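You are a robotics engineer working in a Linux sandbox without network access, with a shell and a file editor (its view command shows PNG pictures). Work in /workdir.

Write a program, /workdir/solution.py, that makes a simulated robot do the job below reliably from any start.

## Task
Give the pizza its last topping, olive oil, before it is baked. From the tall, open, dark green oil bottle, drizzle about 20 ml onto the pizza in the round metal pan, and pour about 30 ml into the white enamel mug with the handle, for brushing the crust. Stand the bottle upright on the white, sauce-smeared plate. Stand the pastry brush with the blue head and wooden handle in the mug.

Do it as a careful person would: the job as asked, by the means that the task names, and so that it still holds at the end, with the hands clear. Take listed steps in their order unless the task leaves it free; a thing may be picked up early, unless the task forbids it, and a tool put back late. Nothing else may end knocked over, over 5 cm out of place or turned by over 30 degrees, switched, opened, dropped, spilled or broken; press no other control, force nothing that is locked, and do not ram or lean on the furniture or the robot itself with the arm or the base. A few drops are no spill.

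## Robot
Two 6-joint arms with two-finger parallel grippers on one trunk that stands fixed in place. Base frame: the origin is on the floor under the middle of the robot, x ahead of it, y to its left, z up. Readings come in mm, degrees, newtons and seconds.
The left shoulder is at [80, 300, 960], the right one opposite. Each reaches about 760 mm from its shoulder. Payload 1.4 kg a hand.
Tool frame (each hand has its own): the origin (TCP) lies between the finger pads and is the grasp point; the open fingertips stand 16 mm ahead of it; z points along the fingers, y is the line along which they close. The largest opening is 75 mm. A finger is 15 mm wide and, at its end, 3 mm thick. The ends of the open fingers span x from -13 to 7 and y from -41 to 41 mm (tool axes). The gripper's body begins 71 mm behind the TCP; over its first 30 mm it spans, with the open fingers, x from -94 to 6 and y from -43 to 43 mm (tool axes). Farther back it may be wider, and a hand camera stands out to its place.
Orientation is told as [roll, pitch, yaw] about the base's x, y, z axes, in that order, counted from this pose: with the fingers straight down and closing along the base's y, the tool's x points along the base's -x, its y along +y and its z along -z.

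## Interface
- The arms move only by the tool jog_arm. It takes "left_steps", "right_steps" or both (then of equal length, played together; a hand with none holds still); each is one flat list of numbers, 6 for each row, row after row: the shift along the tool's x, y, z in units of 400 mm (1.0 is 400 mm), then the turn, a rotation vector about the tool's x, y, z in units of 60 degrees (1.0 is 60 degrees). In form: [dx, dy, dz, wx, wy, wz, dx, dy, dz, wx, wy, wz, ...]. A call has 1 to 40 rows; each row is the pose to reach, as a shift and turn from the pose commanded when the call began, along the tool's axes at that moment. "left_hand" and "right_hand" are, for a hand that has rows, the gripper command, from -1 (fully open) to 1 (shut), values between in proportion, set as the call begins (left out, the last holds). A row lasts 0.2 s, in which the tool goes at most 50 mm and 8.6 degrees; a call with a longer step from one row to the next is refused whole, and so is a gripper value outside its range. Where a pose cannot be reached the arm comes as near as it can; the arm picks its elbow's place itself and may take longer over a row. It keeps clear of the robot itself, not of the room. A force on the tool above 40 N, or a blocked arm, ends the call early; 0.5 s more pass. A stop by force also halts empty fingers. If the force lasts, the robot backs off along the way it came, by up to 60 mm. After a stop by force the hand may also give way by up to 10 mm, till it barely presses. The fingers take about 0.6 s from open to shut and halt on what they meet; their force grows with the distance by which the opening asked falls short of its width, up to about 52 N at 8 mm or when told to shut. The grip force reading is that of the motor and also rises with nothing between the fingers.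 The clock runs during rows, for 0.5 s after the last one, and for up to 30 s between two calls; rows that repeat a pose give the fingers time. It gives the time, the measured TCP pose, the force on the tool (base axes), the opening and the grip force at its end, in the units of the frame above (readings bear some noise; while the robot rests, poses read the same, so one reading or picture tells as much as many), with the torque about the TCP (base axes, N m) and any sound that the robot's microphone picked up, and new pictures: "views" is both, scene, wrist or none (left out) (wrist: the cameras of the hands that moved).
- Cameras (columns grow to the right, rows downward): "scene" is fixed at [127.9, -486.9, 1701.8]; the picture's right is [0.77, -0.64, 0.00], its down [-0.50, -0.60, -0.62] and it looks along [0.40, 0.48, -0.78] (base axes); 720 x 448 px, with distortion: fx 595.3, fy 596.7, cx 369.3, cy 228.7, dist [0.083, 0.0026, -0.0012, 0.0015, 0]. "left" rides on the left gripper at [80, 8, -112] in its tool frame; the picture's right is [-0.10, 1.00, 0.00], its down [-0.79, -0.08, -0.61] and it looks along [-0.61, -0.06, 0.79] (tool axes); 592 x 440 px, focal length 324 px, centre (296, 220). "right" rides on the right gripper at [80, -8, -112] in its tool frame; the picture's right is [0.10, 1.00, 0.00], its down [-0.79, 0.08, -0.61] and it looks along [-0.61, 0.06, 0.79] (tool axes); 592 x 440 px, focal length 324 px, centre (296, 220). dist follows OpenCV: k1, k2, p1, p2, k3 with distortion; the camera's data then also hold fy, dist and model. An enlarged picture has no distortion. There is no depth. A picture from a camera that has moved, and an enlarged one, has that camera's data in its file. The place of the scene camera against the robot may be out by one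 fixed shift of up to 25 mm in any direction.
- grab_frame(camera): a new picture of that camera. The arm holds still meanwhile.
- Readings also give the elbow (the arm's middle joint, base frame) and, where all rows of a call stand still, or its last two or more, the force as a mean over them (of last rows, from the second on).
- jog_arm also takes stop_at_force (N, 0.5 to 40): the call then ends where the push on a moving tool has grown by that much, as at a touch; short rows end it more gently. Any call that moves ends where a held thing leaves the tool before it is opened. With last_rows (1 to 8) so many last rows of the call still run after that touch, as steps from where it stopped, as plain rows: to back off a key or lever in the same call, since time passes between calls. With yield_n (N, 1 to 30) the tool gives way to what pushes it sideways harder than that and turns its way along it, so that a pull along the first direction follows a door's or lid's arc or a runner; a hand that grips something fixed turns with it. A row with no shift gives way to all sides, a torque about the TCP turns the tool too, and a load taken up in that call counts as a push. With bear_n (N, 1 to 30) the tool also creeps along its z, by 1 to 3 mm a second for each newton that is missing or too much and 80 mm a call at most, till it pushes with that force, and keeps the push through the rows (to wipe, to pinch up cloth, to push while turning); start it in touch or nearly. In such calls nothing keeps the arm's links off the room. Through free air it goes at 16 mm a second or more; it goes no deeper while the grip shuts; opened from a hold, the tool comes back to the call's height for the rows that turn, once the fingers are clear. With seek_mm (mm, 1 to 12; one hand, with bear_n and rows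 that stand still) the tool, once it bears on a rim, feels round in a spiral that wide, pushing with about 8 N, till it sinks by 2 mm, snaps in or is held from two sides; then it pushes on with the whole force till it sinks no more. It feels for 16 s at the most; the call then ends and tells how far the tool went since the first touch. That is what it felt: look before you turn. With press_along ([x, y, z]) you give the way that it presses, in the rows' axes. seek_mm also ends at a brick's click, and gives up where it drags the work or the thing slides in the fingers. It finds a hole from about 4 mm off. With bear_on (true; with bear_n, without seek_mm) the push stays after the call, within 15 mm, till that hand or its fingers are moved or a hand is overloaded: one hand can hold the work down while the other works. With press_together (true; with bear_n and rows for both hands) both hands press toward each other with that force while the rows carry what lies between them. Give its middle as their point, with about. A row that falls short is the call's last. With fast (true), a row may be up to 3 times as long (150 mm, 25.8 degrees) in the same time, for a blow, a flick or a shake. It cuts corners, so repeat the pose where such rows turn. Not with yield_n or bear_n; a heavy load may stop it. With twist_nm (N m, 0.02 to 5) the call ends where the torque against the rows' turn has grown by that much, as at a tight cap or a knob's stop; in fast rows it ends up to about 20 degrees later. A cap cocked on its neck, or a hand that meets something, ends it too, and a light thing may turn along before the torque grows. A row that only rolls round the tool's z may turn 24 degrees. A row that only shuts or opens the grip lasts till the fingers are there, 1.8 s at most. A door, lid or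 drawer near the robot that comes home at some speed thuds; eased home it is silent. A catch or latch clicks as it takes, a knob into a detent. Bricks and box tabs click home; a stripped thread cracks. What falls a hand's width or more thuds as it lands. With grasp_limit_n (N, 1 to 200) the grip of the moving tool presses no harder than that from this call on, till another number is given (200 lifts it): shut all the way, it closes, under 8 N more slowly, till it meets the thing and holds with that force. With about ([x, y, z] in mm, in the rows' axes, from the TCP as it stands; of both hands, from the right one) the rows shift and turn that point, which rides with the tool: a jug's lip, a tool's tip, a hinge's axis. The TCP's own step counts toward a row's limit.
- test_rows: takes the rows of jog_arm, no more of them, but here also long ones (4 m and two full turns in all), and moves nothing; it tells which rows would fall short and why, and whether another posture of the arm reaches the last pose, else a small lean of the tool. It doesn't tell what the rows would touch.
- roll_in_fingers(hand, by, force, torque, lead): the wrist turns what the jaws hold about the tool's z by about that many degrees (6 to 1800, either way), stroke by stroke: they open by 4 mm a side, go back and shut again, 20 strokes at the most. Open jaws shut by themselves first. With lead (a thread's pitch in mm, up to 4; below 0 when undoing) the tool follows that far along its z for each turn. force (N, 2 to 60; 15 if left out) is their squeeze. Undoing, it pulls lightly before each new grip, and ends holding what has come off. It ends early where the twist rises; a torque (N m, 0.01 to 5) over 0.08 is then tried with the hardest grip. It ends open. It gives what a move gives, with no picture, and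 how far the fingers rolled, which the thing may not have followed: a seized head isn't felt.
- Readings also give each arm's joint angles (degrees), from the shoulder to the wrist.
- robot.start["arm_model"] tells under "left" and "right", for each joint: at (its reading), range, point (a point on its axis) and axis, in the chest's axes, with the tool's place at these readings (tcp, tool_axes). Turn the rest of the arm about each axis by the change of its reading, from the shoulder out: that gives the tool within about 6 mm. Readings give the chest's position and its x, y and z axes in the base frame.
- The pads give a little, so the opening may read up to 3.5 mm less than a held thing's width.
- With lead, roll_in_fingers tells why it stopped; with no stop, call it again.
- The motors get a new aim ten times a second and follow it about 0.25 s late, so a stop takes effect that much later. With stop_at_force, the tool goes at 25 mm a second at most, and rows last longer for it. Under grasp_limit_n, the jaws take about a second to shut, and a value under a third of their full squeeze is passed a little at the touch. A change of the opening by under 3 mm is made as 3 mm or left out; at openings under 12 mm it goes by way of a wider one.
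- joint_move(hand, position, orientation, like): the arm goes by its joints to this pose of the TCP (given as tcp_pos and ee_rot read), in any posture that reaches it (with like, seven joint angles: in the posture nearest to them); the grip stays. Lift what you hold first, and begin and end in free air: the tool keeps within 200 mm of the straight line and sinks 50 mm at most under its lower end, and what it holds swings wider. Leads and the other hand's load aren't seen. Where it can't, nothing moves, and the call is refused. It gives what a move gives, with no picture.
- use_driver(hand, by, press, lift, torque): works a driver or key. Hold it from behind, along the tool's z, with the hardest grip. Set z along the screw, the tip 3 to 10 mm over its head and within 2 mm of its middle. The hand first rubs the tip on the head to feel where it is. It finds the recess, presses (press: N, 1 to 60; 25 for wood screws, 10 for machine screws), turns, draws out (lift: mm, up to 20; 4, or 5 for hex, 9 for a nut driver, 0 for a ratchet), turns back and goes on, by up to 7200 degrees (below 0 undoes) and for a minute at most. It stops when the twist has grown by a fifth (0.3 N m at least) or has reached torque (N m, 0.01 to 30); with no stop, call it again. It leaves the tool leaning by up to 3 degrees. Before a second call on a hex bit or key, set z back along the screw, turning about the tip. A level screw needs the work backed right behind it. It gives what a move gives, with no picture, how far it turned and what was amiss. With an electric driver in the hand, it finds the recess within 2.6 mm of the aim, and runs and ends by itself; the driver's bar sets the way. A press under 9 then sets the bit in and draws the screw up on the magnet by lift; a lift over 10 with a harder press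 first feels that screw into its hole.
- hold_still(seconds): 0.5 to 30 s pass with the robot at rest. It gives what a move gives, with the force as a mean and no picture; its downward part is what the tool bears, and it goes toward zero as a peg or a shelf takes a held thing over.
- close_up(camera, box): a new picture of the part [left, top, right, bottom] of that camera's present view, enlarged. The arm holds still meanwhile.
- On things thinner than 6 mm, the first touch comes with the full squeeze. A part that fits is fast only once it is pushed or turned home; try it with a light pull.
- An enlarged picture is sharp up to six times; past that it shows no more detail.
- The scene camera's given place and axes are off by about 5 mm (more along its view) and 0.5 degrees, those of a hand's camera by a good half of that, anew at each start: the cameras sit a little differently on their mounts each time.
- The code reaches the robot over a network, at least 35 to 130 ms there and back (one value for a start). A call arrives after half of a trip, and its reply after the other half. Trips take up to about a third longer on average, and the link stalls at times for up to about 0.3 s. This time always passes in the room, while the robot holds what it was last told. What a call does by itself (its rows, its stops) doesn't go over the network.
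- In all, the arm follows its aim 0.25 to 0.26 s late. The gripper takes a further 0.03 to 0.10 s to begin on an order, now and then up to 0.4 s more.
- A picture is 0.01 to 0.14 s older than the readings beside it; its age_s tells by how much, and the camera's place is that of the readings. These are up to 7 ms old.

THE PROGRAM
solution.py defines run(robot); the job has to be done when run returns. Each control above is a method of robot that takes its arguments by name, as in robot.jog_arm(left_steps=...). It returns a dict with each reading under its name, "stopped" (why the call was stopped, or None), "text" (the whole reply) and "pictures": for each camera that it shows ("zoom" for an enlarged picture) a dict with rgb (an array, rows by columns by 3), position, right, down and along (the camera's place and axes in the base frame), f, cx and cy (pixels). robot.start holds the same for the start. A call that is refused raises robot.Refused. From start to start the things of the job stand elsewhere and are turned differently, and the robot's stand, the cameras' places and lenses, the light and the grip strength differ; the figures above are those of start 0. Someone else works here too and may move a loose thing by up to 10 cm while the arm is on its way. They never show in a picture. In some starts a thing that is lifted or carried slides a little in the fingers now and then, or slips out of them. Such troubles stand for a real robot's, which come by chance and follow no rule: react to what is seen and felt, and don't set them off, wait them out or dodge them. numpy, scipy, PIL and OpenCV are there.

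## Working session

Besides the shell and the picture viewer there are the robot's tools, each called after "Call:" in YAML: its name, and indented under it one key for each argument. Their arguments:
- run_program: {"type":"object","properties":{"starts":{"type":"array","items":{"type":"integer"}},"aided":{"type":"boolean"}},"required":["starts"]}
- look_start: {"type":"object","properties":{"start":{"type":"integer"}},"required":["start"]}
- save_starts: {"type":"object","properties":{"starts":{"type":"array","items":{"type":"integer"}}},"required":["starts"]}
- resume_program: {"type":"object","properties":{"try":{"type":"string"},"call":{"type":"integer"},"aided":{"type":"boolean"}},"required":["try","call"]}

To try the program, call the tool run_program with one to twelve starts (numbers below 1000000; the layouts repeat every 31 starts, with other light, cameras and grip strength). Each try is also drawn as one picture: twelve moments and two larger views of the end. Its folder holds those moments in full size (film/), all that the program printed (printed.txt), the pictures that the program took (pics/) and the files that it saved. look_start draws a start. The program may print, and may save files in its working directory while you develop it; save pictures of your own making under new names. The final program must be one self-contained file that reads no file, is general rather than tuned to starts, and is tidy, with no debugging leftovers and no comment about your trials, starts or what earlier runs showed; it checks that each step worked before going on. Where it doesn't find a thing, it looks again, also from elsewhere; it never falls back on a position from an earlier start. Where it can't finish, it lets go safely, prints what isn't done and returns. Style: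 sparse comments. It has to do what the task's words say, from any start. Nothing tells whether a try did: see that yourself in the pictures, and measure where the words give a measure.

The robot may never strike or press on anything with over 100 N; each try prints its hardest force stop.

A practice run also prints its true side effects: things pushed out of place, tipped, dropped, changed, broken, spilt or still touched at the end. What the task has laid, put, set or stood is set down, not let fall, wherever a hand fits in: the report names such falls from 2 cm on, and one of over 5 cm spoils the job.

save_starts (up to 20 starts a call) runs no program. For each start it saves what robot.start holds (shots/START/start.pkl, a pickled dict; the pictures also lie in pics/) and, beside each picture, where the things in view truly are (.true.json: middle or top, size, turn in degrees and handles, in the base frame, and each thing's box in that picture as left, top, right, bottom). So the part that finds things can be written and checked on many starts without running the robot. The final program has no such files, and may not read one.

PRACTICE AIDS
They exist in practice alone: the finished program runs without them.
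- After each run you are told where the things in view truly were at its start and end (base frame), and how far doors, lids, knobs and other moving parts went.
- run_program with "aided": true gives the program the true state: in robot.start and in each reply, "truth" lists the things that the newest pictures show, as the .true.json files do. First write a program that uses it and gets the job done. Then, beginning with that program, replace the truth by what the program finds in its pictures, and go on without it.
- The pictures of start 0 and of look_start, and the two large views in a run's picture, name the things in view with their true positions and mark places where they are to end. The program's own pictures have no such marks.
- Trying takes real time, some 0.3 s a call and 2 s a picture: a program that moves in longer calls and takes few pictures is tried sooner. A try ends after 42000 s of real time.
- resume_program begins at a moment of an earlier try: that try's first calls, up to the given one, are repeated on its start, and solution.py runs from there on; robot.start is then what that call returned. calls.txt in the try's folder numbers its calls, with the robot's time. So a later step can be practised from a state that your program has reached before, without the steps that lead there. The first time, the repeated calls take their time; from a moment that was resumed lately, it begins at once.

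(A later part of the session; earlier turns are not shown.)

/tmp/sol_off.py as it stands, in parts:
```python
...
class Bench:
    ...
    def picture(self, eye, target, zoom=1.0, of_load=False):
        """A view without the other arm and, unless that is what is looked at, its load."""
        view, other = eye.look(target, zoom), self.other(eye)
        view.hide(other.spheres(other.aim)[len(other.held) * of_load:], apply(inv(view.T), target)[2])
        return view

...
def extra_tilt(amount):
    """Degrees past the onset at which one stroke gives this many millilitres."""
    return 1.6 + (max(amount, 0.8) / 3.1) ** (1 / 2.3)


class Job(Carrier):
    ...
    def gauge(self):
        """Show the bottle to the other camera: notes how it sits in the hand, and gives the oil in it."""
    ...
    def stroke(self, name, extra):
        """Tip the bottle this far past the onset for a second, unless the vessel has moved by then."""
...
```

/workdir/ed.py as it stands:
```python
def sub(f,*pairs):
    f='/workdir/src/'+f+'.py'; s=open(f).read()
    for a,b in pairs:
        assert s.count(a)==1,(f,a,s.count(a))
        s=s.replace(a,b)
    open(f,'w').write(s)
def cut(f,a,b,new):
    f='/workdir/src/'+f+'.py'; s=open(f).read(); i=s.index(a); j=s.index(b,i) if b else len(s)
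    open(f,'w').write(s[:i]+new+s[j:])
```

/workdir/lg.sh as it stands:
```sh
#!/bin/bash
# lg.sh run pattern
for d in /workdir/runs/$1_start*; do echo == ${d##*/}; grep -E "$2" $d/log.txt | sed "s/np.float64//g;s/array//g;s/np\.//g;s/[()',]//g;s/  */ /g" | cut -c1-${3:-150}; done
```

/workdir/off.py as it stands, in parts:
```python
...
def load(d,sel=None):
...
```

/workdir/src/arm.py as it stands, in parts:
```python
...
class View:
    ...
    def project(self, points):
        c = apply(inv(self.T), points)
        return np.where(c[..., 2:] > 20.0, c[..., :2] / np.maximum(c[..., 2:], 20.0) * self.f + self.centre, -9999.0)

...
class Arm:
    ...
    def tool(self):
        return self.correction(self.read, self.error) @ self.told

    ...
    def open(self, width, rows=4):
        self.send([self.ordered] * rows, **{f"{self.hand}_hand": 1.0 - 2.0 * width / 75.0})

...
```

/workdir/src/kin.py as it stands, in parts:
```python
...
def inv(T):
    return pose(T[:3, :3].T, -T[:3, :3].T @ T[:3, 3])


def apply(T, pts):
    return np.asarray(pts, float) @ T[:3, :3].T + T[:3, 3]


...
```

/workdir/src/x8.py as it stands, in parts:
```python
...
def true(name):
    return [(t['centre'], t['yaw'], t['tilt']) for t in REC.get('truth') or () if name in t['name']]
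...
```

View /workdir/v/a.png

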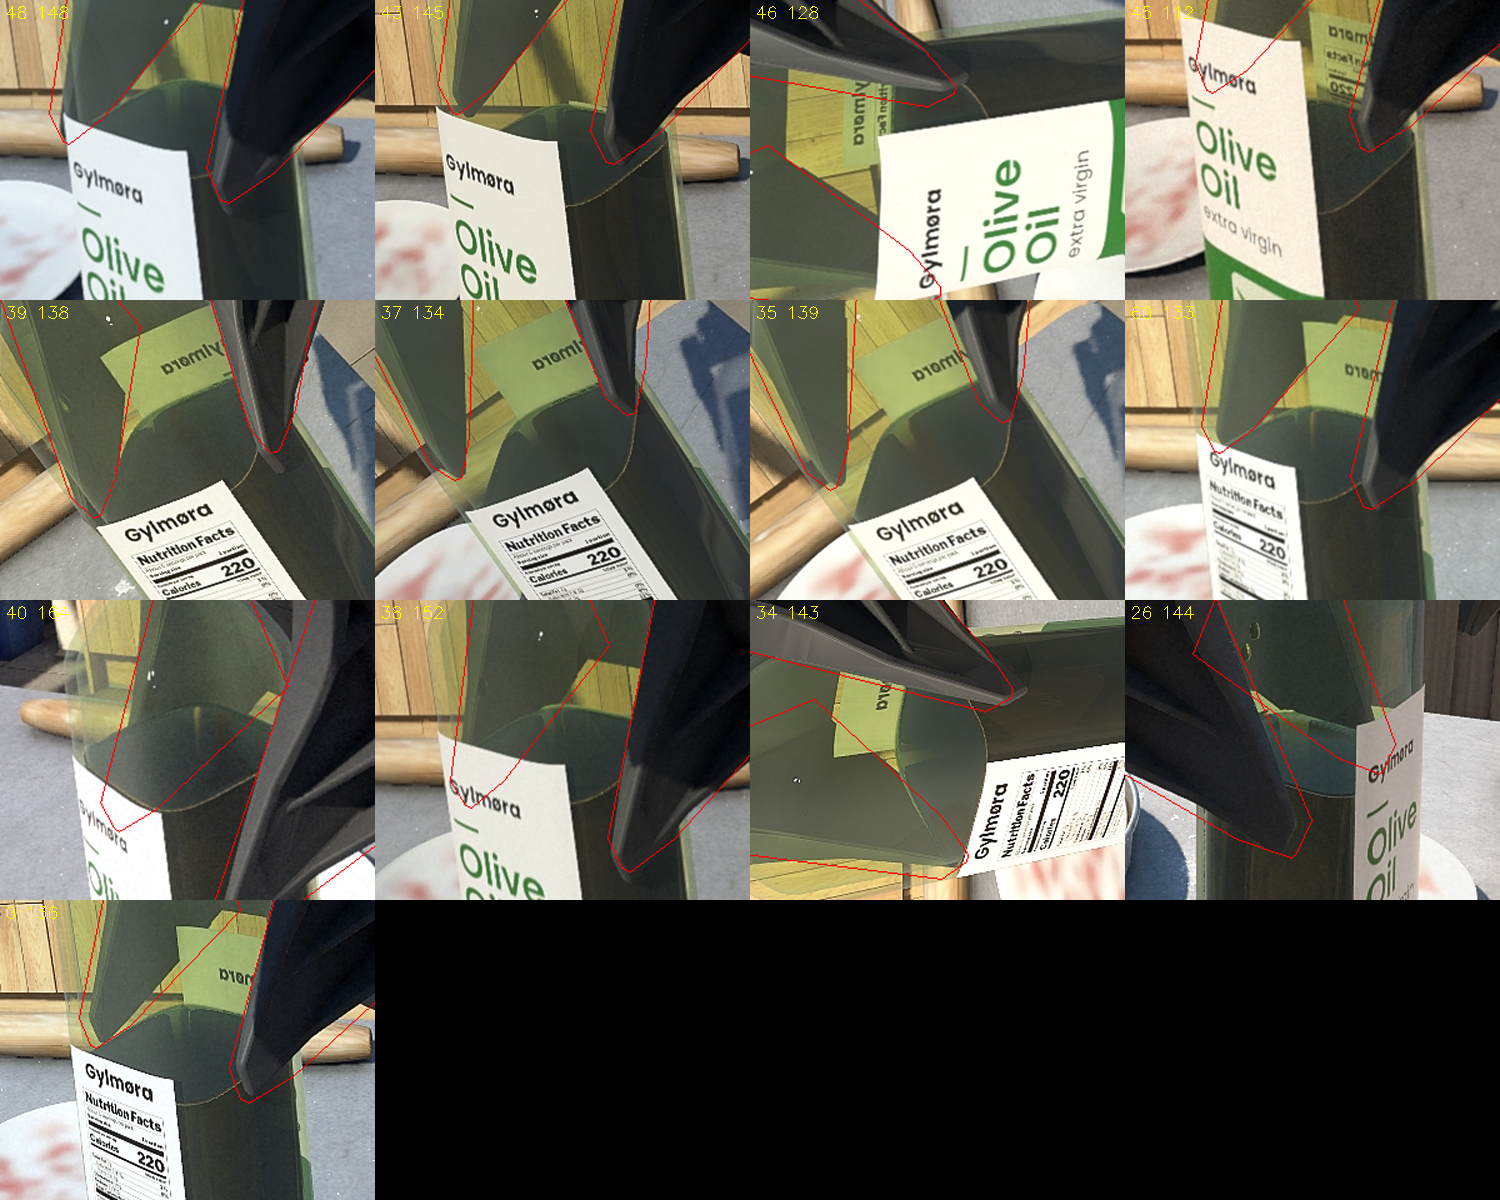

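```bash
cd /workdir; cat runs/020_start48/printed.txt; tail -3 runs/020_start48/calls.txt | cut -c1-200; python - <<'E'
import json,pickle
for t in json.load(open('shots/16/pics/000_scene.true.json'))['things']: print(t)
r=pickle.load(open('runs/020_start48/rec.pkl','rb')); print(r['truth'])
E
cat all27.sh; cat t27.py
```

```text
pan: 44.3 ml of oil
mug: 29.3 ml of oil
Done.
330 818.7 s jog_arm
331 818.8 s grab_frame
332 823.6 s jog_arm
{'name': 'olive oil bottle', 'centre': [484.0, -151.0, 884.0], 'size': [62.0, 62.0, 288.0], 'yaw': 12.0, 'tilt': 0, 'foot_top_z': [740.0, 1028.0], 'box': [360, 126, 385, 222]}
{'name': 'pizza pan', 'centre': [741.0, 57.0, 763.0], 'size': [362.0, 362.0, 46.0], 'yaw': 90.0, 'tilt': 0, 'foot_top_z': [740.0, 786.0], 'box': [192, 208, 344, 332]}
{'name': 'enamel mug', 'centre': [453.0, 97.0, 780.0], 'size': [118.0, 86.0, 80.0], 'yaw': 127.0, 'tilt': 0, 'foot_top_z': [740.0, 820.0], 'handles': [[419.0, 143.0, 791.0]], 'box': [364, 245, 403, 291]}
{'name': 'side plate', 'centre': [728.0, -279.0, 750.0], 'size': [200.0, 197.0, 20.0], 'yaw': -113.0, 'tilt': 0, 'foot_top_z': [740.0, 760.0], 'box': [261, 162, 326, 203]}
{'name': 'pastry brush', 'centre': [675.0, 380.0, 746.0], 'size': [206.0, 36.0, 11.0], 'yaw': -164.0, 'tilt': 0, 'foot_top_z': [740.0, 751.0], 'handles': [[712.0, 391.0, 745.0]], 'box': [223, 371, 332, 415]}
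{'name': 'red pepper strip', 'centre': [683.0, -70.0, 756.0], 'size': [30.0, 28.0, 4.0], 'yaw': 90.0, 'tilt': 0, 'foot_top_z': [754.0, 758.0], 'box': [297, 226, 305, 234]}
{'name': 'red pepper strip', 'centre': [654.0, -36.0, 756.0], 'size': [39.0, 48.0, 5.0], 'yaw': 90.0, 'tilt': 0, 'foot_top_z': [754.0, 759.0], 'box': [301, 234, 319, 245]}
{'name': 'green pepper strip', 'centre': [616.0, 2.0, 757.0], 'size': [79.0, 16.0, 7.0], 'yaw': 90.0, 'tilt': 0, 'foot_top_z': [754.0, 761.0], 'box': [320, 238, 326, 261]}
{'name': 'onion sliver', 'centre': [683.0, -36.0, 758.0], 'size': [41.0, 29.0, 10.0], 'yaw': 89.0, 'tilt': 12, 'foot_top_z': [748.0, 768.0], 'box': [293, 234, 305, 245]}
{'name': 'red pepper strip', 'centre': [715.0, -64.0, 756.0], 'size': [23.0, 20.0, 4.0], 'yaw': 90.0, 'tilt': 0, 'foot_top_z': [754.0, 758.0], 'box': [285, 229, 293, 234]}
{'name': 'green pepper strip', 'centre': [603.0, 46.0, 757.0], 'size': [69.0, 32.0, 6.0], 'yaw': 90.0, 'tilt': 0, 'foot_top_z': [754.0, 760.0], 'box': [320, 253, 333, 273]}
{'name': 'onion sliver', 'centre': [710.0, -46.0, 757.0], 'size': [12.0, 55.0, 7.0], 'yaw': 87.0, 'tilt': 23, 'foot_top_z': [748.0, 766.0], 'box': [280, 234, 300, 237]}
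{'name': 'green pepper strip', 'centre': [673.0, -4.0, 759.0], 'size': [58.0, 52.0, 11.0], 'yaw': 90.0, 'tilt': 1, 'foot_top_z': [753.0, 765.0], 'box': [293, 238, 313, 254]}
{'name': 'green pepper strip', 'centre': [651.0, 16.0, 757.0], 'size': [68.0, 44.0, 6.0], 'yaw': 90.0, 'tilt': 0, 'foot_top_z': [754.0, 760.0], 'box': [300, 244, 318, 264]}
{'name': 'green pepper strip', 'centre': [666.0, 4.0, 762.0], 'size': [30.0, 28.0, 8.0], 'yaw': 73.0, 'tilt': 44, 'foot_top_z': [745.0, 778.0], 'box': [298, 244, 309, 253]}
{'name': 'green pepper strip', 'centre': [697.0, -4.0, 760.0], 'size': [23.0, 46.0, 16.0], 'yaw': 91.0, 'tilt': 19, 'foot_top_z': [744.0, 776.0], 'box': [284, 243, 302, 252]}
[{'name': 'olive oil bottle', 'centre': [742.0, -275.0, 890.0], 'size': [62.0, 62.0, 288.0], 'yaw': 92.0, 'tilt': 0, 'foot_top_z': [746.0, 1034.0]}, {'name': 'pizza pan', 'centre': [691.0, 57.0, 763.0], 'size': [362.0, 362.0, 46.0], 'yaw': 90.0, 'tilt': 0, 'foot_top_z': [740.0, 786.0]}, {'name': 'enamel mug', 'centre': [402.0, -27.0, 780.0], 'size': [118.0, 86.0, 80.0], 'yaw': 55.0, 'tilt': 0, 'foot_top_z': [740.0, 820.0], 'handles': [[435.0, 19.0, 791.0]]}, {'name': 'side plate', 'centre': [741.0, -276.0, 750.0], 'size': [200.0, 197.0, 20.0], 'yaw': -149.0, 'tilt': 0, 'foot_top_z': [740.0, 760.0]}, {'name': 'pastry brush', 'centre': [377.0, -79.0, 839.0], 'size': [206.0, 36.0, 11.0], 'yaw': 71.0, 'tilt': 65, 'foot_top_z': [744.0, 935.0], 'handles': [[371.0, -95.0, 874.0]]}, {'name': 'large glass bowl', 'centre': [440.0, 580.0, 779.0], 'size': [181.0, 179.0, 78.0], 'yaw': 90.0, 'tilt': 0, 'foot_top_z': [740.0, 818.0]}]
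#!/bin/bash
(timeout 570 python t27.py $1 $(seq 0 2 30) > /tmp/a.txt 2>&1 & timeout 570 python t27.py $1 $(seq 1 2 29) > /tmp/b.txt 2>&1; wait); cat /tmp/a.txt /tmp/b.txt | cut -c1-${2:-220}
"""Kinematic dry run of the job with true poses."""
from t22 import *
import traceback
class Dry:
    def __init__(s,i,w,err=None):
        s.w=w; J=s.J=S.Job(FakeRobot(0)); J.table=740.; s.ev=[]; s.low=99; s.t=0; s.gap=[999,999]; s.V=430.; s.slide=0
        J.at=dict(pan=S.shifted(w['pan']),plate=S.shifted(w['plate']),mug=S.shifted(w['mug']),bottle=w['B'],brush=w['K'])
        J.clutter=lambda p:np.zeros(len(p))
        J.recognise=lambda n,v,h,m=None:J.at[n]
        J.picture=lambda *a,**k:None
        def fit_held(score,views,B,*a):
            return B@S.shifted([0,0,-s.slide]),.9
        S.fit_held=fit_held
        def lvl(*a):
            if J.unbooked: s.V-=3.1*(J.unbooked[1]-1.6)**2.3
            return s.V
        S.oil_level=lvl; vu=S.__dict__.setdefault('_vu',S.volume_under); S.volume_under=lambda up,h:h if up is S.UP else vu(up,h)
        class P:
            def __init__(*a):pass
            score=None
        S.Print=P; S.fit_held_brush=lambda v,t,K,g:K; S.brush_in_mug=lambda *a:True
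        for a in J.arms:
            if err is not None: a.error=err[a.hand]
            a.aim=S.REST.copy(); a.ordered=a.motors(a.aim)
            def send(orders,a=a,**k):
                a.ordered=orders[-1]; s.t+=.6+.2*len(orders); o=J.other(a); so=S.balls(o.hand,o.ordered,o.gap)
                for q in orders[::2]:
                    g=S.gaps(S.balls(a.hand,q,a.gap),so).min(); s.gap[0]=min(s.gap[0],g)
                if f'{a.hand}_hand' in k:
                    g=(1-k[f'{a.hand}_hand'])*37.5; z=a.pose_at(a.aim)[2,3]
                    a.gap=g if g>1 else 15 if z<800 else 61 if z<930 else 27
            a.send=send; a.joints=lambda a=a:a.aim; a.tool=lambda a=a:a.pose_at(a.aim); a.weigh=lambda:None; a.look=None; a.settle=lambda *x,**k:None
            a.miss=lambda:np.array([0,0,0.])
            def sink(poses,a=a):
                for T in poses:
                    a.glide(T,speed=.2,ease=2)
                    z=(T@J.inside)[2,3] if J.holder is a else T[2,3]-15
                    if z<748: a.aim=a.solve(S.shifted([0,0,745-z])@T)[0]; return True
            a.sink=sink
        for n in ('shift','watch','reach','put_back','hover'):
            def wrap(*x,f=getattr(J,n),n=n,**k):
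                b=dict(J.at); t=time.time(); r=f(*x,**k)
                if n=='shift': m=x[0]; s.ev.append(f"shift {m}:{r} {(J.at[m]-b[m])[:2,3].round()} {S.angle(J.at[m],b[m]):.0f}")
                elif n=='reach':
                    T=x[2][-1]; s.ev.append(f"{x[0].hand[0]}{T[2,3]:.0f}p{np.degrees(np.arcsin(-T[2,2])):.0f}")
                elif n=='put_back': s.ev.append('back%.0f'%np.linalg.norm((J.at['bottle']-J.home)[:2,3]))
                elif n=='hover':
                    p=r[1][1]
                    if isinstance(p,S.Tipping): s.ev.append('%s%.0f,%.0f,%.0f'%(x[0][0],np.linalg.norm((p.spot-J.at[x[0]][:3,3])[:2]),p.heading,p.spin))
                elif not r: s.ev.append('NOWATCH')
                return r
            setattr(J,n,wrap)
if __name__=='__main__':
  seed=int(sys.argv[1]); rng=np.random.default_rng(seed); S.print=lambda *a:None
  if os.environ.get('GH'): S.GRIP_HEIGHT=float(os.environ['GH'])
  errs=[pickle.load(open(f,'rb'))['error'] for f in glob.glob('runs/01[3-9]*/rec.pkl')]
  for i in [int(a) for a in sys.argv[2:]] or range(31):
    w=world(i)
    if seed:
        for k in w:
            d=np.r_[rng.normal(3,6),rng.normal(0,6),0]
            if k in('B','K'): w[k]=S.shifted(d)@w[k]
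            elif k in('mug','plate','pan'): w[k]=w[k]+d
    if seed>1:
        k=rng.choice(['B','K','K','B','mug','plate'])
        for _ in range(100):
            d=S.rz(rng.uniform(0,360))[:,0]*rng.uniform(50,100); n=S.shifted(d)@w[k] if k in 'BK' else w[k]+d
            R=dict(B=45,K=60,mug=60,plate=100,pan=182); P=lambda v:v[:2,3] if v.ndim==2 else v[:2]
            if all(np.linalg.norm(P(n)-P(w[o]))>R[k]+R[o] for o in R if o!=k) and (i==26 or P(n)[0]>w['pan'][0]-360): w[k]=n; print(k,d[:2].round(),end=' '); break
    D=Dry(i,w,errs[rng.integers(len(errs))] if seed else None); t=time.time(); D.slide=float(os.environ.get('SL',0))
    try:
        D.J.dose('pan'); D.J.dose('mug'); D.J.put_bottle(); D.J.put_brush(); D.J.rest(); r='ok'
    except S.Failure as e: r='FAIL '+str(e)
    print(i,r,*D.ev,'gap %.0f sim %.0f cpu %.0f'%(D.gap[0],D.t,time.time()-t),flush=True)
```

```bash
cd /workdir; rm -rf src_bak3; cp -r src src_bak3; python - <<'E'
from ed import sub,cut
sub('arm',
("""                    [560, 320], [592, 440], [0, 440]], float)
""","""                    [560, 320], [592, 440], [0, 440]], float)
# The corners of a finger in the tool's frame, with y counted from its pad.
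FINGER = np.array([[x, y, z] for z, low, high, thick in ((19, -10, 4, 4), (0, -17, 8, 8), (-71, -75, 8, 24))
                   for x in (low, high) for y in (0, thick)], float)
"""),
("""                cv2.circle(self.free, (int(uv[0]), int(uv[1])), int(r * self.f / z), 0.0, -1)
""","""                cv2.circle(self.free, (int(uv[0]), int(uv[1])), int(r * self.f / z), 0.0, -1)

    def hide_finger(self, T, gap):
        \"\"\"Leave out the nearer finger of a hand at the pose T.\"\"\"
        corners = (FINGER + [0.0, gap / 2.0, 0.0]) * [1.0, np.sign(apply(inv(T), self.T[:3, 3])[1]), 1.0]
        cv2.fillConvexPoly(self.free, cv2.convexHull(self.project(apply(T, corners)).astype(np.int32)), 0.0)
"""))
sub('job',
("""                views = [self.picture(eye, target, zoom, True) for zoom in (1.0, 2.0)[bool(self.print):]]
""","""                views = [self.picture(eye, target, zoom, True) for zoom in (1.0, 2.0)[bool(self.print):]]
                for view in views:
                    view.hide_finger(arm.tool(), arm.gap)
"""),
("""    def gauge(self):
        \"\"\"Show the bottle to the other camera: notes how it sits in the hand, and gives the oil in it.\"\"\"
""","""    def gauge(self, expected):
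        \"\"\"Show the bottle to the other camera: notes how it sits in the hand, and gives the oil in it.

        A first reading, or one far from the expected loss, counts only when another agrees with it.\"\"\"
"""),
("""                    if any(abs(volume - earlier) < 6.0 for earlier in readings) or self.volume and -9.0 < self.volume - volume < 40.0:
""","""                    likely = self.volume and -3.0 < self.volume - volume < 5.0 + 1.5 * expected
                    if likely or any(abs(volume - earlier) < 6.0 for earlier in readings):
"""),
("""        volume = self.gauge()
        if self.unbooked:
            (name, extra), amount = self.unbooked, self.volume - volume
            self.strokes[name].append(amount)
            short = extra - extra_tilt(amount) - self.bias
""","""        name, aimed = self.unbooked or (None, 0.0)
        volume = self.gauge(aimed)
        if name:
            amount = self.volume - volume
            self.strokes[name].append(amount)
            short = extra_tilt(aimed) - extra_tilt(amount)
"""),
("""    def stroke(self, name, extra):
        \"\"\"Tip the bottle this far past the onset for a second, unless the vessel has moved by then.\"\"\"
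        arm, volume = self.holder, self.full - sum(map(sum, self.strokes.values()))
""","""    def stroke(self, name, amount):
        \"\"\"Tip the bottle for a second, far enough for this amount, unless the vessel has moved by then.\"\"\"
        arm, volume, extra = self.holder, self.full - sum(map(sum, self.strokes.values())), extra_tilt(amount) + self.bias
"""),
("self.unbooked, across = (name, extra), 1.0","self.unbooked, across = (name, amount), 1.0"),
("self.stroke(name, extra_tilt(max(2.0, share * wanted)) + self.bias)","self.stroke(name, max(2.0, share * wanted))"),
)
E
grep -n "OPENINGS\|BRUSH_GAP\|widths" src/{moves,bench,carry,job}.py; ./lg.sh 020 "^oil_level|^measure" 120 | head -150
```

```text
src/moves.py:6:BRUSH_TIP, BRUSH_GAP, PLATE_WELL = (103.0, 0.0, 0.0), 44.0, 9.0
src/carry.py:5:OPENINGS = {"bottle": 75.0, "brush": BRUSH_GAP}
src/carry.py:27:    def pick(self, arm, name, steps, widths, face=np.eye(4)):
src/carry.py:29:        if not self.reach(arm, name, steps, OPENINGS[name]):
src/carry.py:34:        if not widths[0] < arm.gap < widths[1]:
src/carry.py:35:            arm.open(OPENINGS[name])
src/carry.py:70:        arm.open(OPENINGS[self.load], rows=5)
src/carry.py:99:    def shift(self, name, moves, grips, widths, benefit):
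src/carry.py:104:            space = self.low_space(arm, name, OPENINGS[name] if name == "brush" else None)
src/carry.py:113:            if self.pick(arm, name, carry()[1], widths):
src/carry.py:125:        space = self.low_space(arm, None, OPENINGS[self.load] if self.load == "brush" else None)
src/carry.py:194:            arm.open(min(75.0, arm.gap + BRUSH_GAP))
src/job.py:192:                spaces = self.low_space(arm, None, BRUSH_GAP), self.low_space(arm)
== 020_start43
oil_level 161.31028390231552 n28 c69 cpu0.1
oil_level 161.1524772091693 n30 c73 cpu0.1
measure V 460.7 {pan: [] dtype=float64 mug: [] dtype=float64} bias 0.00 [ 7.2 0. 145.1] 158.2 n30 c73 cpu6.1
oil_level 158.3933145337843 n33 c84 cpu0.1
measure V 452.4 {pan: [8.3] mug: [] dtype=float64} bias -0.17 [ 7.2 0. 145.1] 198.5 n33 c84 cpu0.6
oil_level 156.6137508381364 n36 c95 cpu0.1
measure V 447.0 {pan: [8.3 5.4] mug: [] dtype=float64} bias -0.22 [ 6.8 0. 150.1] 237.0 n36 c95 cpu0.6
oil_level 155.84314095342157 n39 c106 cpu0.1
measure V 444.7 {pan: [8.3 5.4 2.3] mug: [] dtype=float64} bias -0.24 [ 6.8 0. 150.1] 274.2 n39 c106 cpu0.6
oil_level 155.77024815896507 n42 c117 cpu0.1
measure V 444.5 {pan: [8.3 5.4 2.3 0.2] mug: [] dtype=float64} bias -0.16 [ 6.8 0. 150.1] 312.0 n42 c117 cpu0.7
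oil_level 155.4583513488948 n45 c128 cpu0.1
measure V 443.6 {pan: [8.3 5.4 2.3 0.2 0.9] mug: [] dtype=float64} bias -0.11 [ 6.8 0. 150.1] 350.8 n45 c128 cpu0.6
oil_level 155.30277031794807 n48 c139 cpu0.1
measure V 443.1 {pan: [8.3 5.4 2.3 0.2 0.9 0.5] mug: [] dtype=float64} bias -0.04 [ 6.4 0. 154. ] 388.2 n48 c139 cpu0.6
oil_level 154.25793106734034 n51 c150 cpu0.1
measure V 439.9 {pan: [8.3 5.4 2.3 0.2 0.9 0.5 3.1] mug: [] dtype=float64} bias -0.23 [ 6.4 0. 154. ] 425.8 n51 c150 cpu
oil_level 152.56898439860177 n54 c161 cpu0.1
measure V 434.9 {pan: [8.3 5.4 2.3 0.2 0.9 0.5 3.1] mug: [5.1]} bias -0.09 [ 4. 0. 155.] 466.7 n54 c161 cpu0.7
oil_level 152.55870828405858 n57 c172 cpu0.1
measure V 434.8 {pan: [8.3 5.4 2.3 0.2 0.9 0.5 3.1] mug: [5.1 0. ]} bias 0.39 [ 3.6 0. 169.5] 507.5 n57 c172 cpu0.7
oil_level 152.47894926395972 n68 c215 cpu0.1
measure V 434.6 {pan: [8.3 5.4 2.3 0.2 0.9 0.5 3.1] mug: [5.1 0. ]} bias 0.14 [ 2.6 -0. 139.3] 605.7 n68 c215 cpu3.0
oil_level 149.05154636795177 n71 c226 cpu0.1
measure V 424.3 {pan: [8.3 5.4 2.3 0.2 0.9 0.5 3.1] mug: [ 5.1 0. 10.3]} bias 0.12 [ 2.9 -0. 148.3] 648.5 n71 c226 cpu0.
oil_level 145.72366079700015 n74 c237 cpu0.1
measure V 414.3 {pan: [8.3 5.4 2.3 0.2 0.9 0.5 3.1] mug: [ 5.1 0. 10.3 10. ]} bias -0.15 [ 2.5 -0. 151.2] 689.0 n74 c237
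oil_level 145.11974551313864 n77 c248 cpu0.1
measure V 412.5 {pan: [8.3 5.4 2.3 0.2 0.9 0.5 3.1] mug: [ 5.1 0. 10.3 10. 1.8]} bias -0.18 [ 2.3 -0. 158.4] 729.2 n77 c
oil_level 144.91268785793952 n80 c259 cpu0.1
measure V 411.8 {pan: [8.3 5.4 2.3 0.2 0.9 0.5 3.1] mug: [ 5.1 0. 10.3 10. 1.8 0.6]} bias -0.11 [ 2.6 -0. 165.5] 769.6 n
== 020_start47
oil_level 175.50156162934695 n28 c64 cpu0.1
oil_level 177.4986569515097 n30 c68 cpu0.1
oil_level None n32 c72 cpu0.1
oil_level 177.07237708962353 n34 c76 cpu0.1
measure V 508.6 {pan: [] dtype=float64 mug: [] dtype=float64} bias 0.00 [ 1.3 0. 141.3] 160.4 n34 c76 cpu12.2
oil_level 176.02493083593362 n37 c87 cpu0.1
measure V 505.4 {pan: [3.2] mug: [] dtype=float64} bias 0.12 [ 0.9 0. 155.1] 203.5 n37 c87 cpu0.5
oil_level None n40 c98 cpu0.1
oil_level 172.7091962184631 n41 c101 cpu0.1
measure V 495.4 {pan: [ 3.2 10. ] mug: [] dtype=float64} bias -0.08 [ -0.6 0. 164.9] 249.2 n41 c101 cpu1.0
oil_level 171.7376560537619 n53 c143 cpu0.1
measure V 492.5 {pan: [ 3.2 10. ] mug: [] dtype=float64} bias -0.33 [ 3.4 0. 139.4] 333.1 n53 c143 cpu2.9
oil_level 170.57942605626445 n60 c164 cpu0.1
measure V 489.0 {pan: [ 3.2 10. 3.5] mug: [] dtype=float64} bias -0.42 [ 2.8 0. 143. ] 395.5 n60 c164 cpu0.7
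oil_level 170.31433498413736 n63 c175 cpu0.1
measure V 488.2 {pan: [ 3.2 10. 3.5 0.8] mug: [] dtype=float64} bias -0.35 [ 2.5 0. 151. ] 433.1 n63 c175 cpu0.5
oil_level 169.79844986406968 n66 c186 cpu0.1
measure V 486.7 {pan: [ 3.2 10. 3.5 0.8 1.6] mug: [] dtype=float64} bias -0.36 [ 2.5 0. 151. ] 471.0 n66 c186 cpu0.7
oil_level 169.29224813088285 n69 c197 cpu0.1
measure V 485.2 {pan: [ 3.2 10. 3.5 0.8 1.6] mug: [1.5]} bias 0.01 [ -1.7 0. 151.2] 505.3 n69 c197 cpu0.7
oil_level 168.80647462663245 n72 c208 cpu0.1
measure V 483.7 {pan: [ 3.2 10. 3.5 0.8 1.6] mug: [1.5 1.5]} bias 0.47 [ -2.7 0. 152.5] 539.5 n72 c208 cpu0.8
oil_level 165.83963025118913 n75 c219 cpu0.1
measure V 474.8 {pan: [ 3.2 10. 3.5 0.8 1.6] mug: [1.5 1.5 8.9]} bias 0.52 [ -3.1 0. 154. ] 574.3 n75 c219 cpu0.7
oil_level 163.46499864884328 n78 c230 cpu0.1
measure V 467.6 {pan: [ 3.2 10. 3.5 0.8 1.6] mug: [1.5 1.5 8.9 7.1]} bias 0.51 [ -3.1 0. 154. ] 608.9 n78 c230 cpu0.6
oil_level 162.8795477089453 n81 c241 cpu0.1
measure V 465.9 {pan: [ 3.2 10. 3.5 0.8 1.6] mug: [1.5 1.5 8.9 7.1 1.8]} bias 0.65 [ -2.5 0. 164.4] 643.4 n81 c241 cpu0.
oil_level 162.61513651970154 n93 c284 cpu0.1
measure V 465.1 {pan: [ 3.2 10. 3.5 0.8 1.6] mug: [1.5 1.5 8.9 7.1 1.8]} bias 0.40 [ 4.5 0. 148.2] 733.9 n93 c284 cpu3.1
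oil_level 161.96571634857074 n96 c295 cpu0.1
measure V 463.1 {pan: [ 3.2 10. 3.5 0.8 1.6] mug: [1.5 1.5 8.9 7.1 1.8 2. ]} bias 0.50 [ 0.4 0. 150.9] 770.5 n96 c295 cp
oil_level 159.88251358380361 n99 c306 cpu0.1
measure V 456.9 {pan: [ 3.2 10. 3.5 0.8 1.6] mug: [1.5 1.5 8.9 7.1 1.8 2. 6.3]} bias 0.18 [ -0.1 0. 153.3] 805.1 n99 c30
== 020_start48
oil_level 163.96654041859932 n28 c66 cpu0.1
oil_level 163.87069188960083 n30 c70 cpu0.1
measure V 468.9 {pan: [] dtype=float64 mug: [] dtype=float64} bias 0.00 [ 3.1 0. 139.9] 158.1 n30 c70 cpu5.9
oil_level 160.9373122378186 n33 c81 cpu0.1
measure V 460.0 {pan: [8.8] mug: [] dtype=float64} bias -0.20 [ 3.1 0. 139.9] 199.6 n33 c81 cpu0.6
oil_level 159.37199685139916 n36 c92 cpu0.1
measure V 455.3 {pan: [8.8 4.7] mug: [] dtype=float64} bias -0.23 [ 3.4 0. 144.3] 239.1 n36 c92 cpu0.6
oil_level 158.06762361444316 n39 c103 cpu0.1
measure V 451.4 {pan: [8.8 4.7 3.9] mug: [] dtype=float64} bias -0.39 [ 5.5 0. 152.1] 277.1 n39 c103 cpu0.6
oil_level 157.85036282556604 n42 c114 cpu0.1
measure V 450.7 {pan: [8.8 4.7 3.9 0.7] mug: [] dtype=float64} bias -0.32 [ 8.2 0. 154.2] 315.9 n42 c114 cpu0.7
oil_level None n45 c125 cpu0.1
oil_level None n46 c128 cpu0.1
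oil_level None n48 c134 cpu0.1
oil_level 149.1580047418306 n49 c137 cpu0.1
measure V 424.6 {pan: [ 8.8 4.7 3.9 0.7 26.1] mug: [] dtype=float64} bias -1.73 [ 13.4 0. 162.7] 376.7 n49 c137 cpu3.2
oil_level 157.04830115537283 n60 c184 cpu0.1
oil_level 157.87858710846396 n64 c192 cpu0.1
measure V 450.8 {pan: [ 8.8 4.7 3.9 0.7 26.1] mug: [] dtype=float64} bias -1.98 [ 3.2 0. 139.3] 499.1 n64 c192 cpu8.8
oil_level 157.64443324619702 n67 c203 cpu0.1
measure V 450.1 {pan: [ 8.8 4.7 3.9 0.7 26.1] mug: [0.7]} bias -1.53 [ 2.1 0. 144.9] 538.6 n67 c203 cpu0.6
oil_level 157.36104881039284 n70 c214 cpu0.1
measure V 449.3 {pan: [ 8.8 4.7 3.9 0.7 26.1] mug: [0.7 0.9]} bias -1.00 [ 3.4 0. 148.2] 575.2 n70 c214 cpu0.7
oil_level None n73 c225 cpu0.1
oil_level None n74 c228 cpu0.1
oil_level 148.13196755980982 n75 c231 cpu0.1
measure V 421.5 {pan: [ 8.8 4.7 3.9 0.7 26.1] mug: [ 0.7 0.9 27.8]} bias -1.64 [ 11.9 0. 162.2] 623.0 n75 c231 cpu2.1
== 020_start49
oil_level 155.32530376818653 n39 c121 cpu0.1
oil_level 155.79509564322126 n41 c125 cpu0.1
measure V 444.6 {pan: [] dtype=float64 mug: [] dtype=float64} bias 0.00 [ 3.2 0. 136.1] 279.7 n41 c125 cpu5.9
oil_level 154.01172808116772 n44 c136 cpu0.1
measure V 439.2 {pan: [5.4] mug: [] dtype=float64} bias 0.00 [ 3.2 0. 136.1] 321.5 n44 c136 cpu0.6
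oil_level 152.3720642851497 n47 c147 cpu0.1
measure V 434.3 {pan: [5.4 4.9] mug: [] dtype=float64} bias 0.03 [ 3.2 0. 136.1] 362.1 n47 c147 cpu0.6
oil_level 150.71219472233537 n50 c158 cpu0.1
measure V 429.3 {pan: [5.4 4.9 5. ] mug: [] dtype=float64} bias -0.08 [ 4. 0. 142.7] 401.3 n50 c158 cpu0.6
oil_level 150.1217629692672 n53 c169 cpu0.1
measure V 427.5 {pan: [5.4 4.9 5. 1.8] mug: [] dtype=float64} bias -0.10 [ 3.1 0. 157.6] 442.1 n53 c169 cpu0.6
oil_level 149.87184239469966 n56 c180 cpu0.1
measure V 426.8 {pan: [5.4 4.9 5. 1.8 0.8] mug: [] dtype=float64} bias -0.03 [ 3. 0. 171.] 482.1 n56 c180 cpu0.6
oil_level 150.05472910353333 n66 c229 cpu0.1
measure V 427.3 {pan: [5.4 4.9 5. 1.8 0.8] mug: [] dtype=float64} bias -0.28 [ -0.1 0. 138.5] 570.8 n66 c229 cpu2.8
oil_level 149.15058607048874 n69 c240 cpu0.1
measure V 424.6 {pan: [5.4 4.9 5. 1.8 0.8 2.7] mug: [] dtype=float64} bias -0.42 [ 4.6 0. 144.9] 612.7 n69 c240 cpu0.7
oil_level 146.74682544668244 n72 c251 cpu0.1
measure V 417.4 {pan: [5.4 4.9 5. 1.8 0.8 2.7] mug: [7.2]} bias -0.38 [ 0.9 0. 143.4] 648.2 n72 c251 cpu0.6
oil_level 143.49116458084484 n75 c262 cpu0.1
measure V 407.6 {pan: [5.4 4.9 5. 1.8 0.8 2.7] mug: [7.2 9.8]} bias -0.41 [ 1.2 0. 148.4] 683.6 n75 c262 cpu0.6
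oil_level 143.45720087461487 n78 c273 cpu0.1
measure V 407.5 {pan: [5.4 4.9 5. 1.8 0.8 2.7] mug: [7.2 9.8 0.1]} bias -0.12 [ 0.8 0. 156.2] 719.0 n78 c273 cpu0.6
oil_level 141.03076017555404 n81 c284 cpu0.1
measure V 400.2 {pan: [5.4 4.9 5. 1.8 0.8 2.7] mug: [7.2 9.8 0.1 7.3]} bias -0.28 [ 0.1 0. 160.7] 754.6 n81 c284 cpu0.5
oil_level 141.31137511923666 n91 c332 cpu0.1
measure V 401.0 {pan: [5.4 4.9 5. 1.8 0.8 2.7] mug: [7.2 9.8 0.1 7.3]} bias -0.53 [ 0.7 0. 138.6] 841.5 n91 c332 cpu3.1
oil_level 140.48370403398323 n94 c343 cpu0.1
measure V 398.5 {pan: [5.4 4.9 5. 1.8 0.8 2.7] mug: [7.2 9.8 0.1 7.3 2.5]} bias -0.58 [ 0.6 0. 140.9] 879.5 n94 c343 cpu
oil_level 139.51378434622083 n97 c354 cpu0.1
measure V 395.6 {pan: [5.4 4.9 5. 1.8 0.8 2.7] mug: [7.2 9.8 0.1 7.3 2.5 2.9]} bias -0.75 [ 0.8 0. 149.1] 914.8 n97 c354
== 020_start52
oil_level 168.34924505990625 n40 c121 cpu0.1
oil_level 169.1865014257388 n42 c125 cpu0.1
measure V 484.8 {pan: [] dtype=float64 mug: [] dtype=float64} bias 0.00 [ 8.7 0. 149.7] 276.0 n42 c125 cpu5.5
oil_level 164.7613747419618 n45 c136 cpu0.1
measure V 471.5 {pan: [13.3] mug: [] dtype=float64} bias -0.45 [ 10.5 0. 155.2] 313.9 n45 c136 cpu0.5
oil_level 163.4280536254781 n48 c147 cpu0.1
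measure V 467.5 {pan: [13.3 4. ] mug: [] dtype=float64} bias -0.60 [ 15.9 0. 163.3] 349.7 n48 c147 cpu0.5
oil_level 163.17271590256595 n58 c197 cpu0.1
measure V 466.8 {pan: [13.3 4. ] mug: [] dtype=float64} bias -0.85 [ 5.6 0. 140.6] 453.9 n58 c197 cpu3.4
oil_level 162.38124877135635 n61 c208 cpu0.1
measure V 464.4 {pan: [13.3 4. 2.4] mug: [] dtype=float64} bias -0.95 [ 5.4 0. 148.8] 492.2 n61 c208 cpu0.5
oil_level 161.0538640815301 n64 c219 cpu0.1
measure V 460.4 {pan: [13.3 4. 2.4] mug: [4.]} bias -0.76 [ 3.9 0. 150.9] 523.9 n64 c219 cpu0.8
oil_level 158.60046062914302 n67 c230 cpu0.1
measure V 453.0 {pan: [13.3 4. 2.4] mug: [4. 7.4]} bias -0.66 [ 3.9 0. 150.9] 555.8 n67 c230 cpu0.6
oil_level 158.32722034079285 n70 c241 cpu0.1
measure V 452.2 {pan: [13.3 4. 2.4] mug: [4. 7.4 0.8]} bias -0.27 [ 2.8 0. 150.8] 587.5 n70 c241 cpu0.6
oil_level 155.83609238658246 n73 c252 cpu0.1
measure V 444.7 {pan: [13.3 4. 2.4] mug: [4. 7.4 0.8 7.5]} bias -0.30 [ 2.8 0. 150.8] 619.8 n73 c252 cpu0.6
oil_level 155.72610511446143 n76 c263 cpu0.1
measure V 444.4 {pan: [13.3 4. 2.4] mug: [4. 7.4 0.8 7.5 0.3]} bias -0.07 [ 2.5 0. 155.6] 652.0 n76 c263 cpu0.5
oil_level 153.6902417868845 n79 c274 cpu0.1
```

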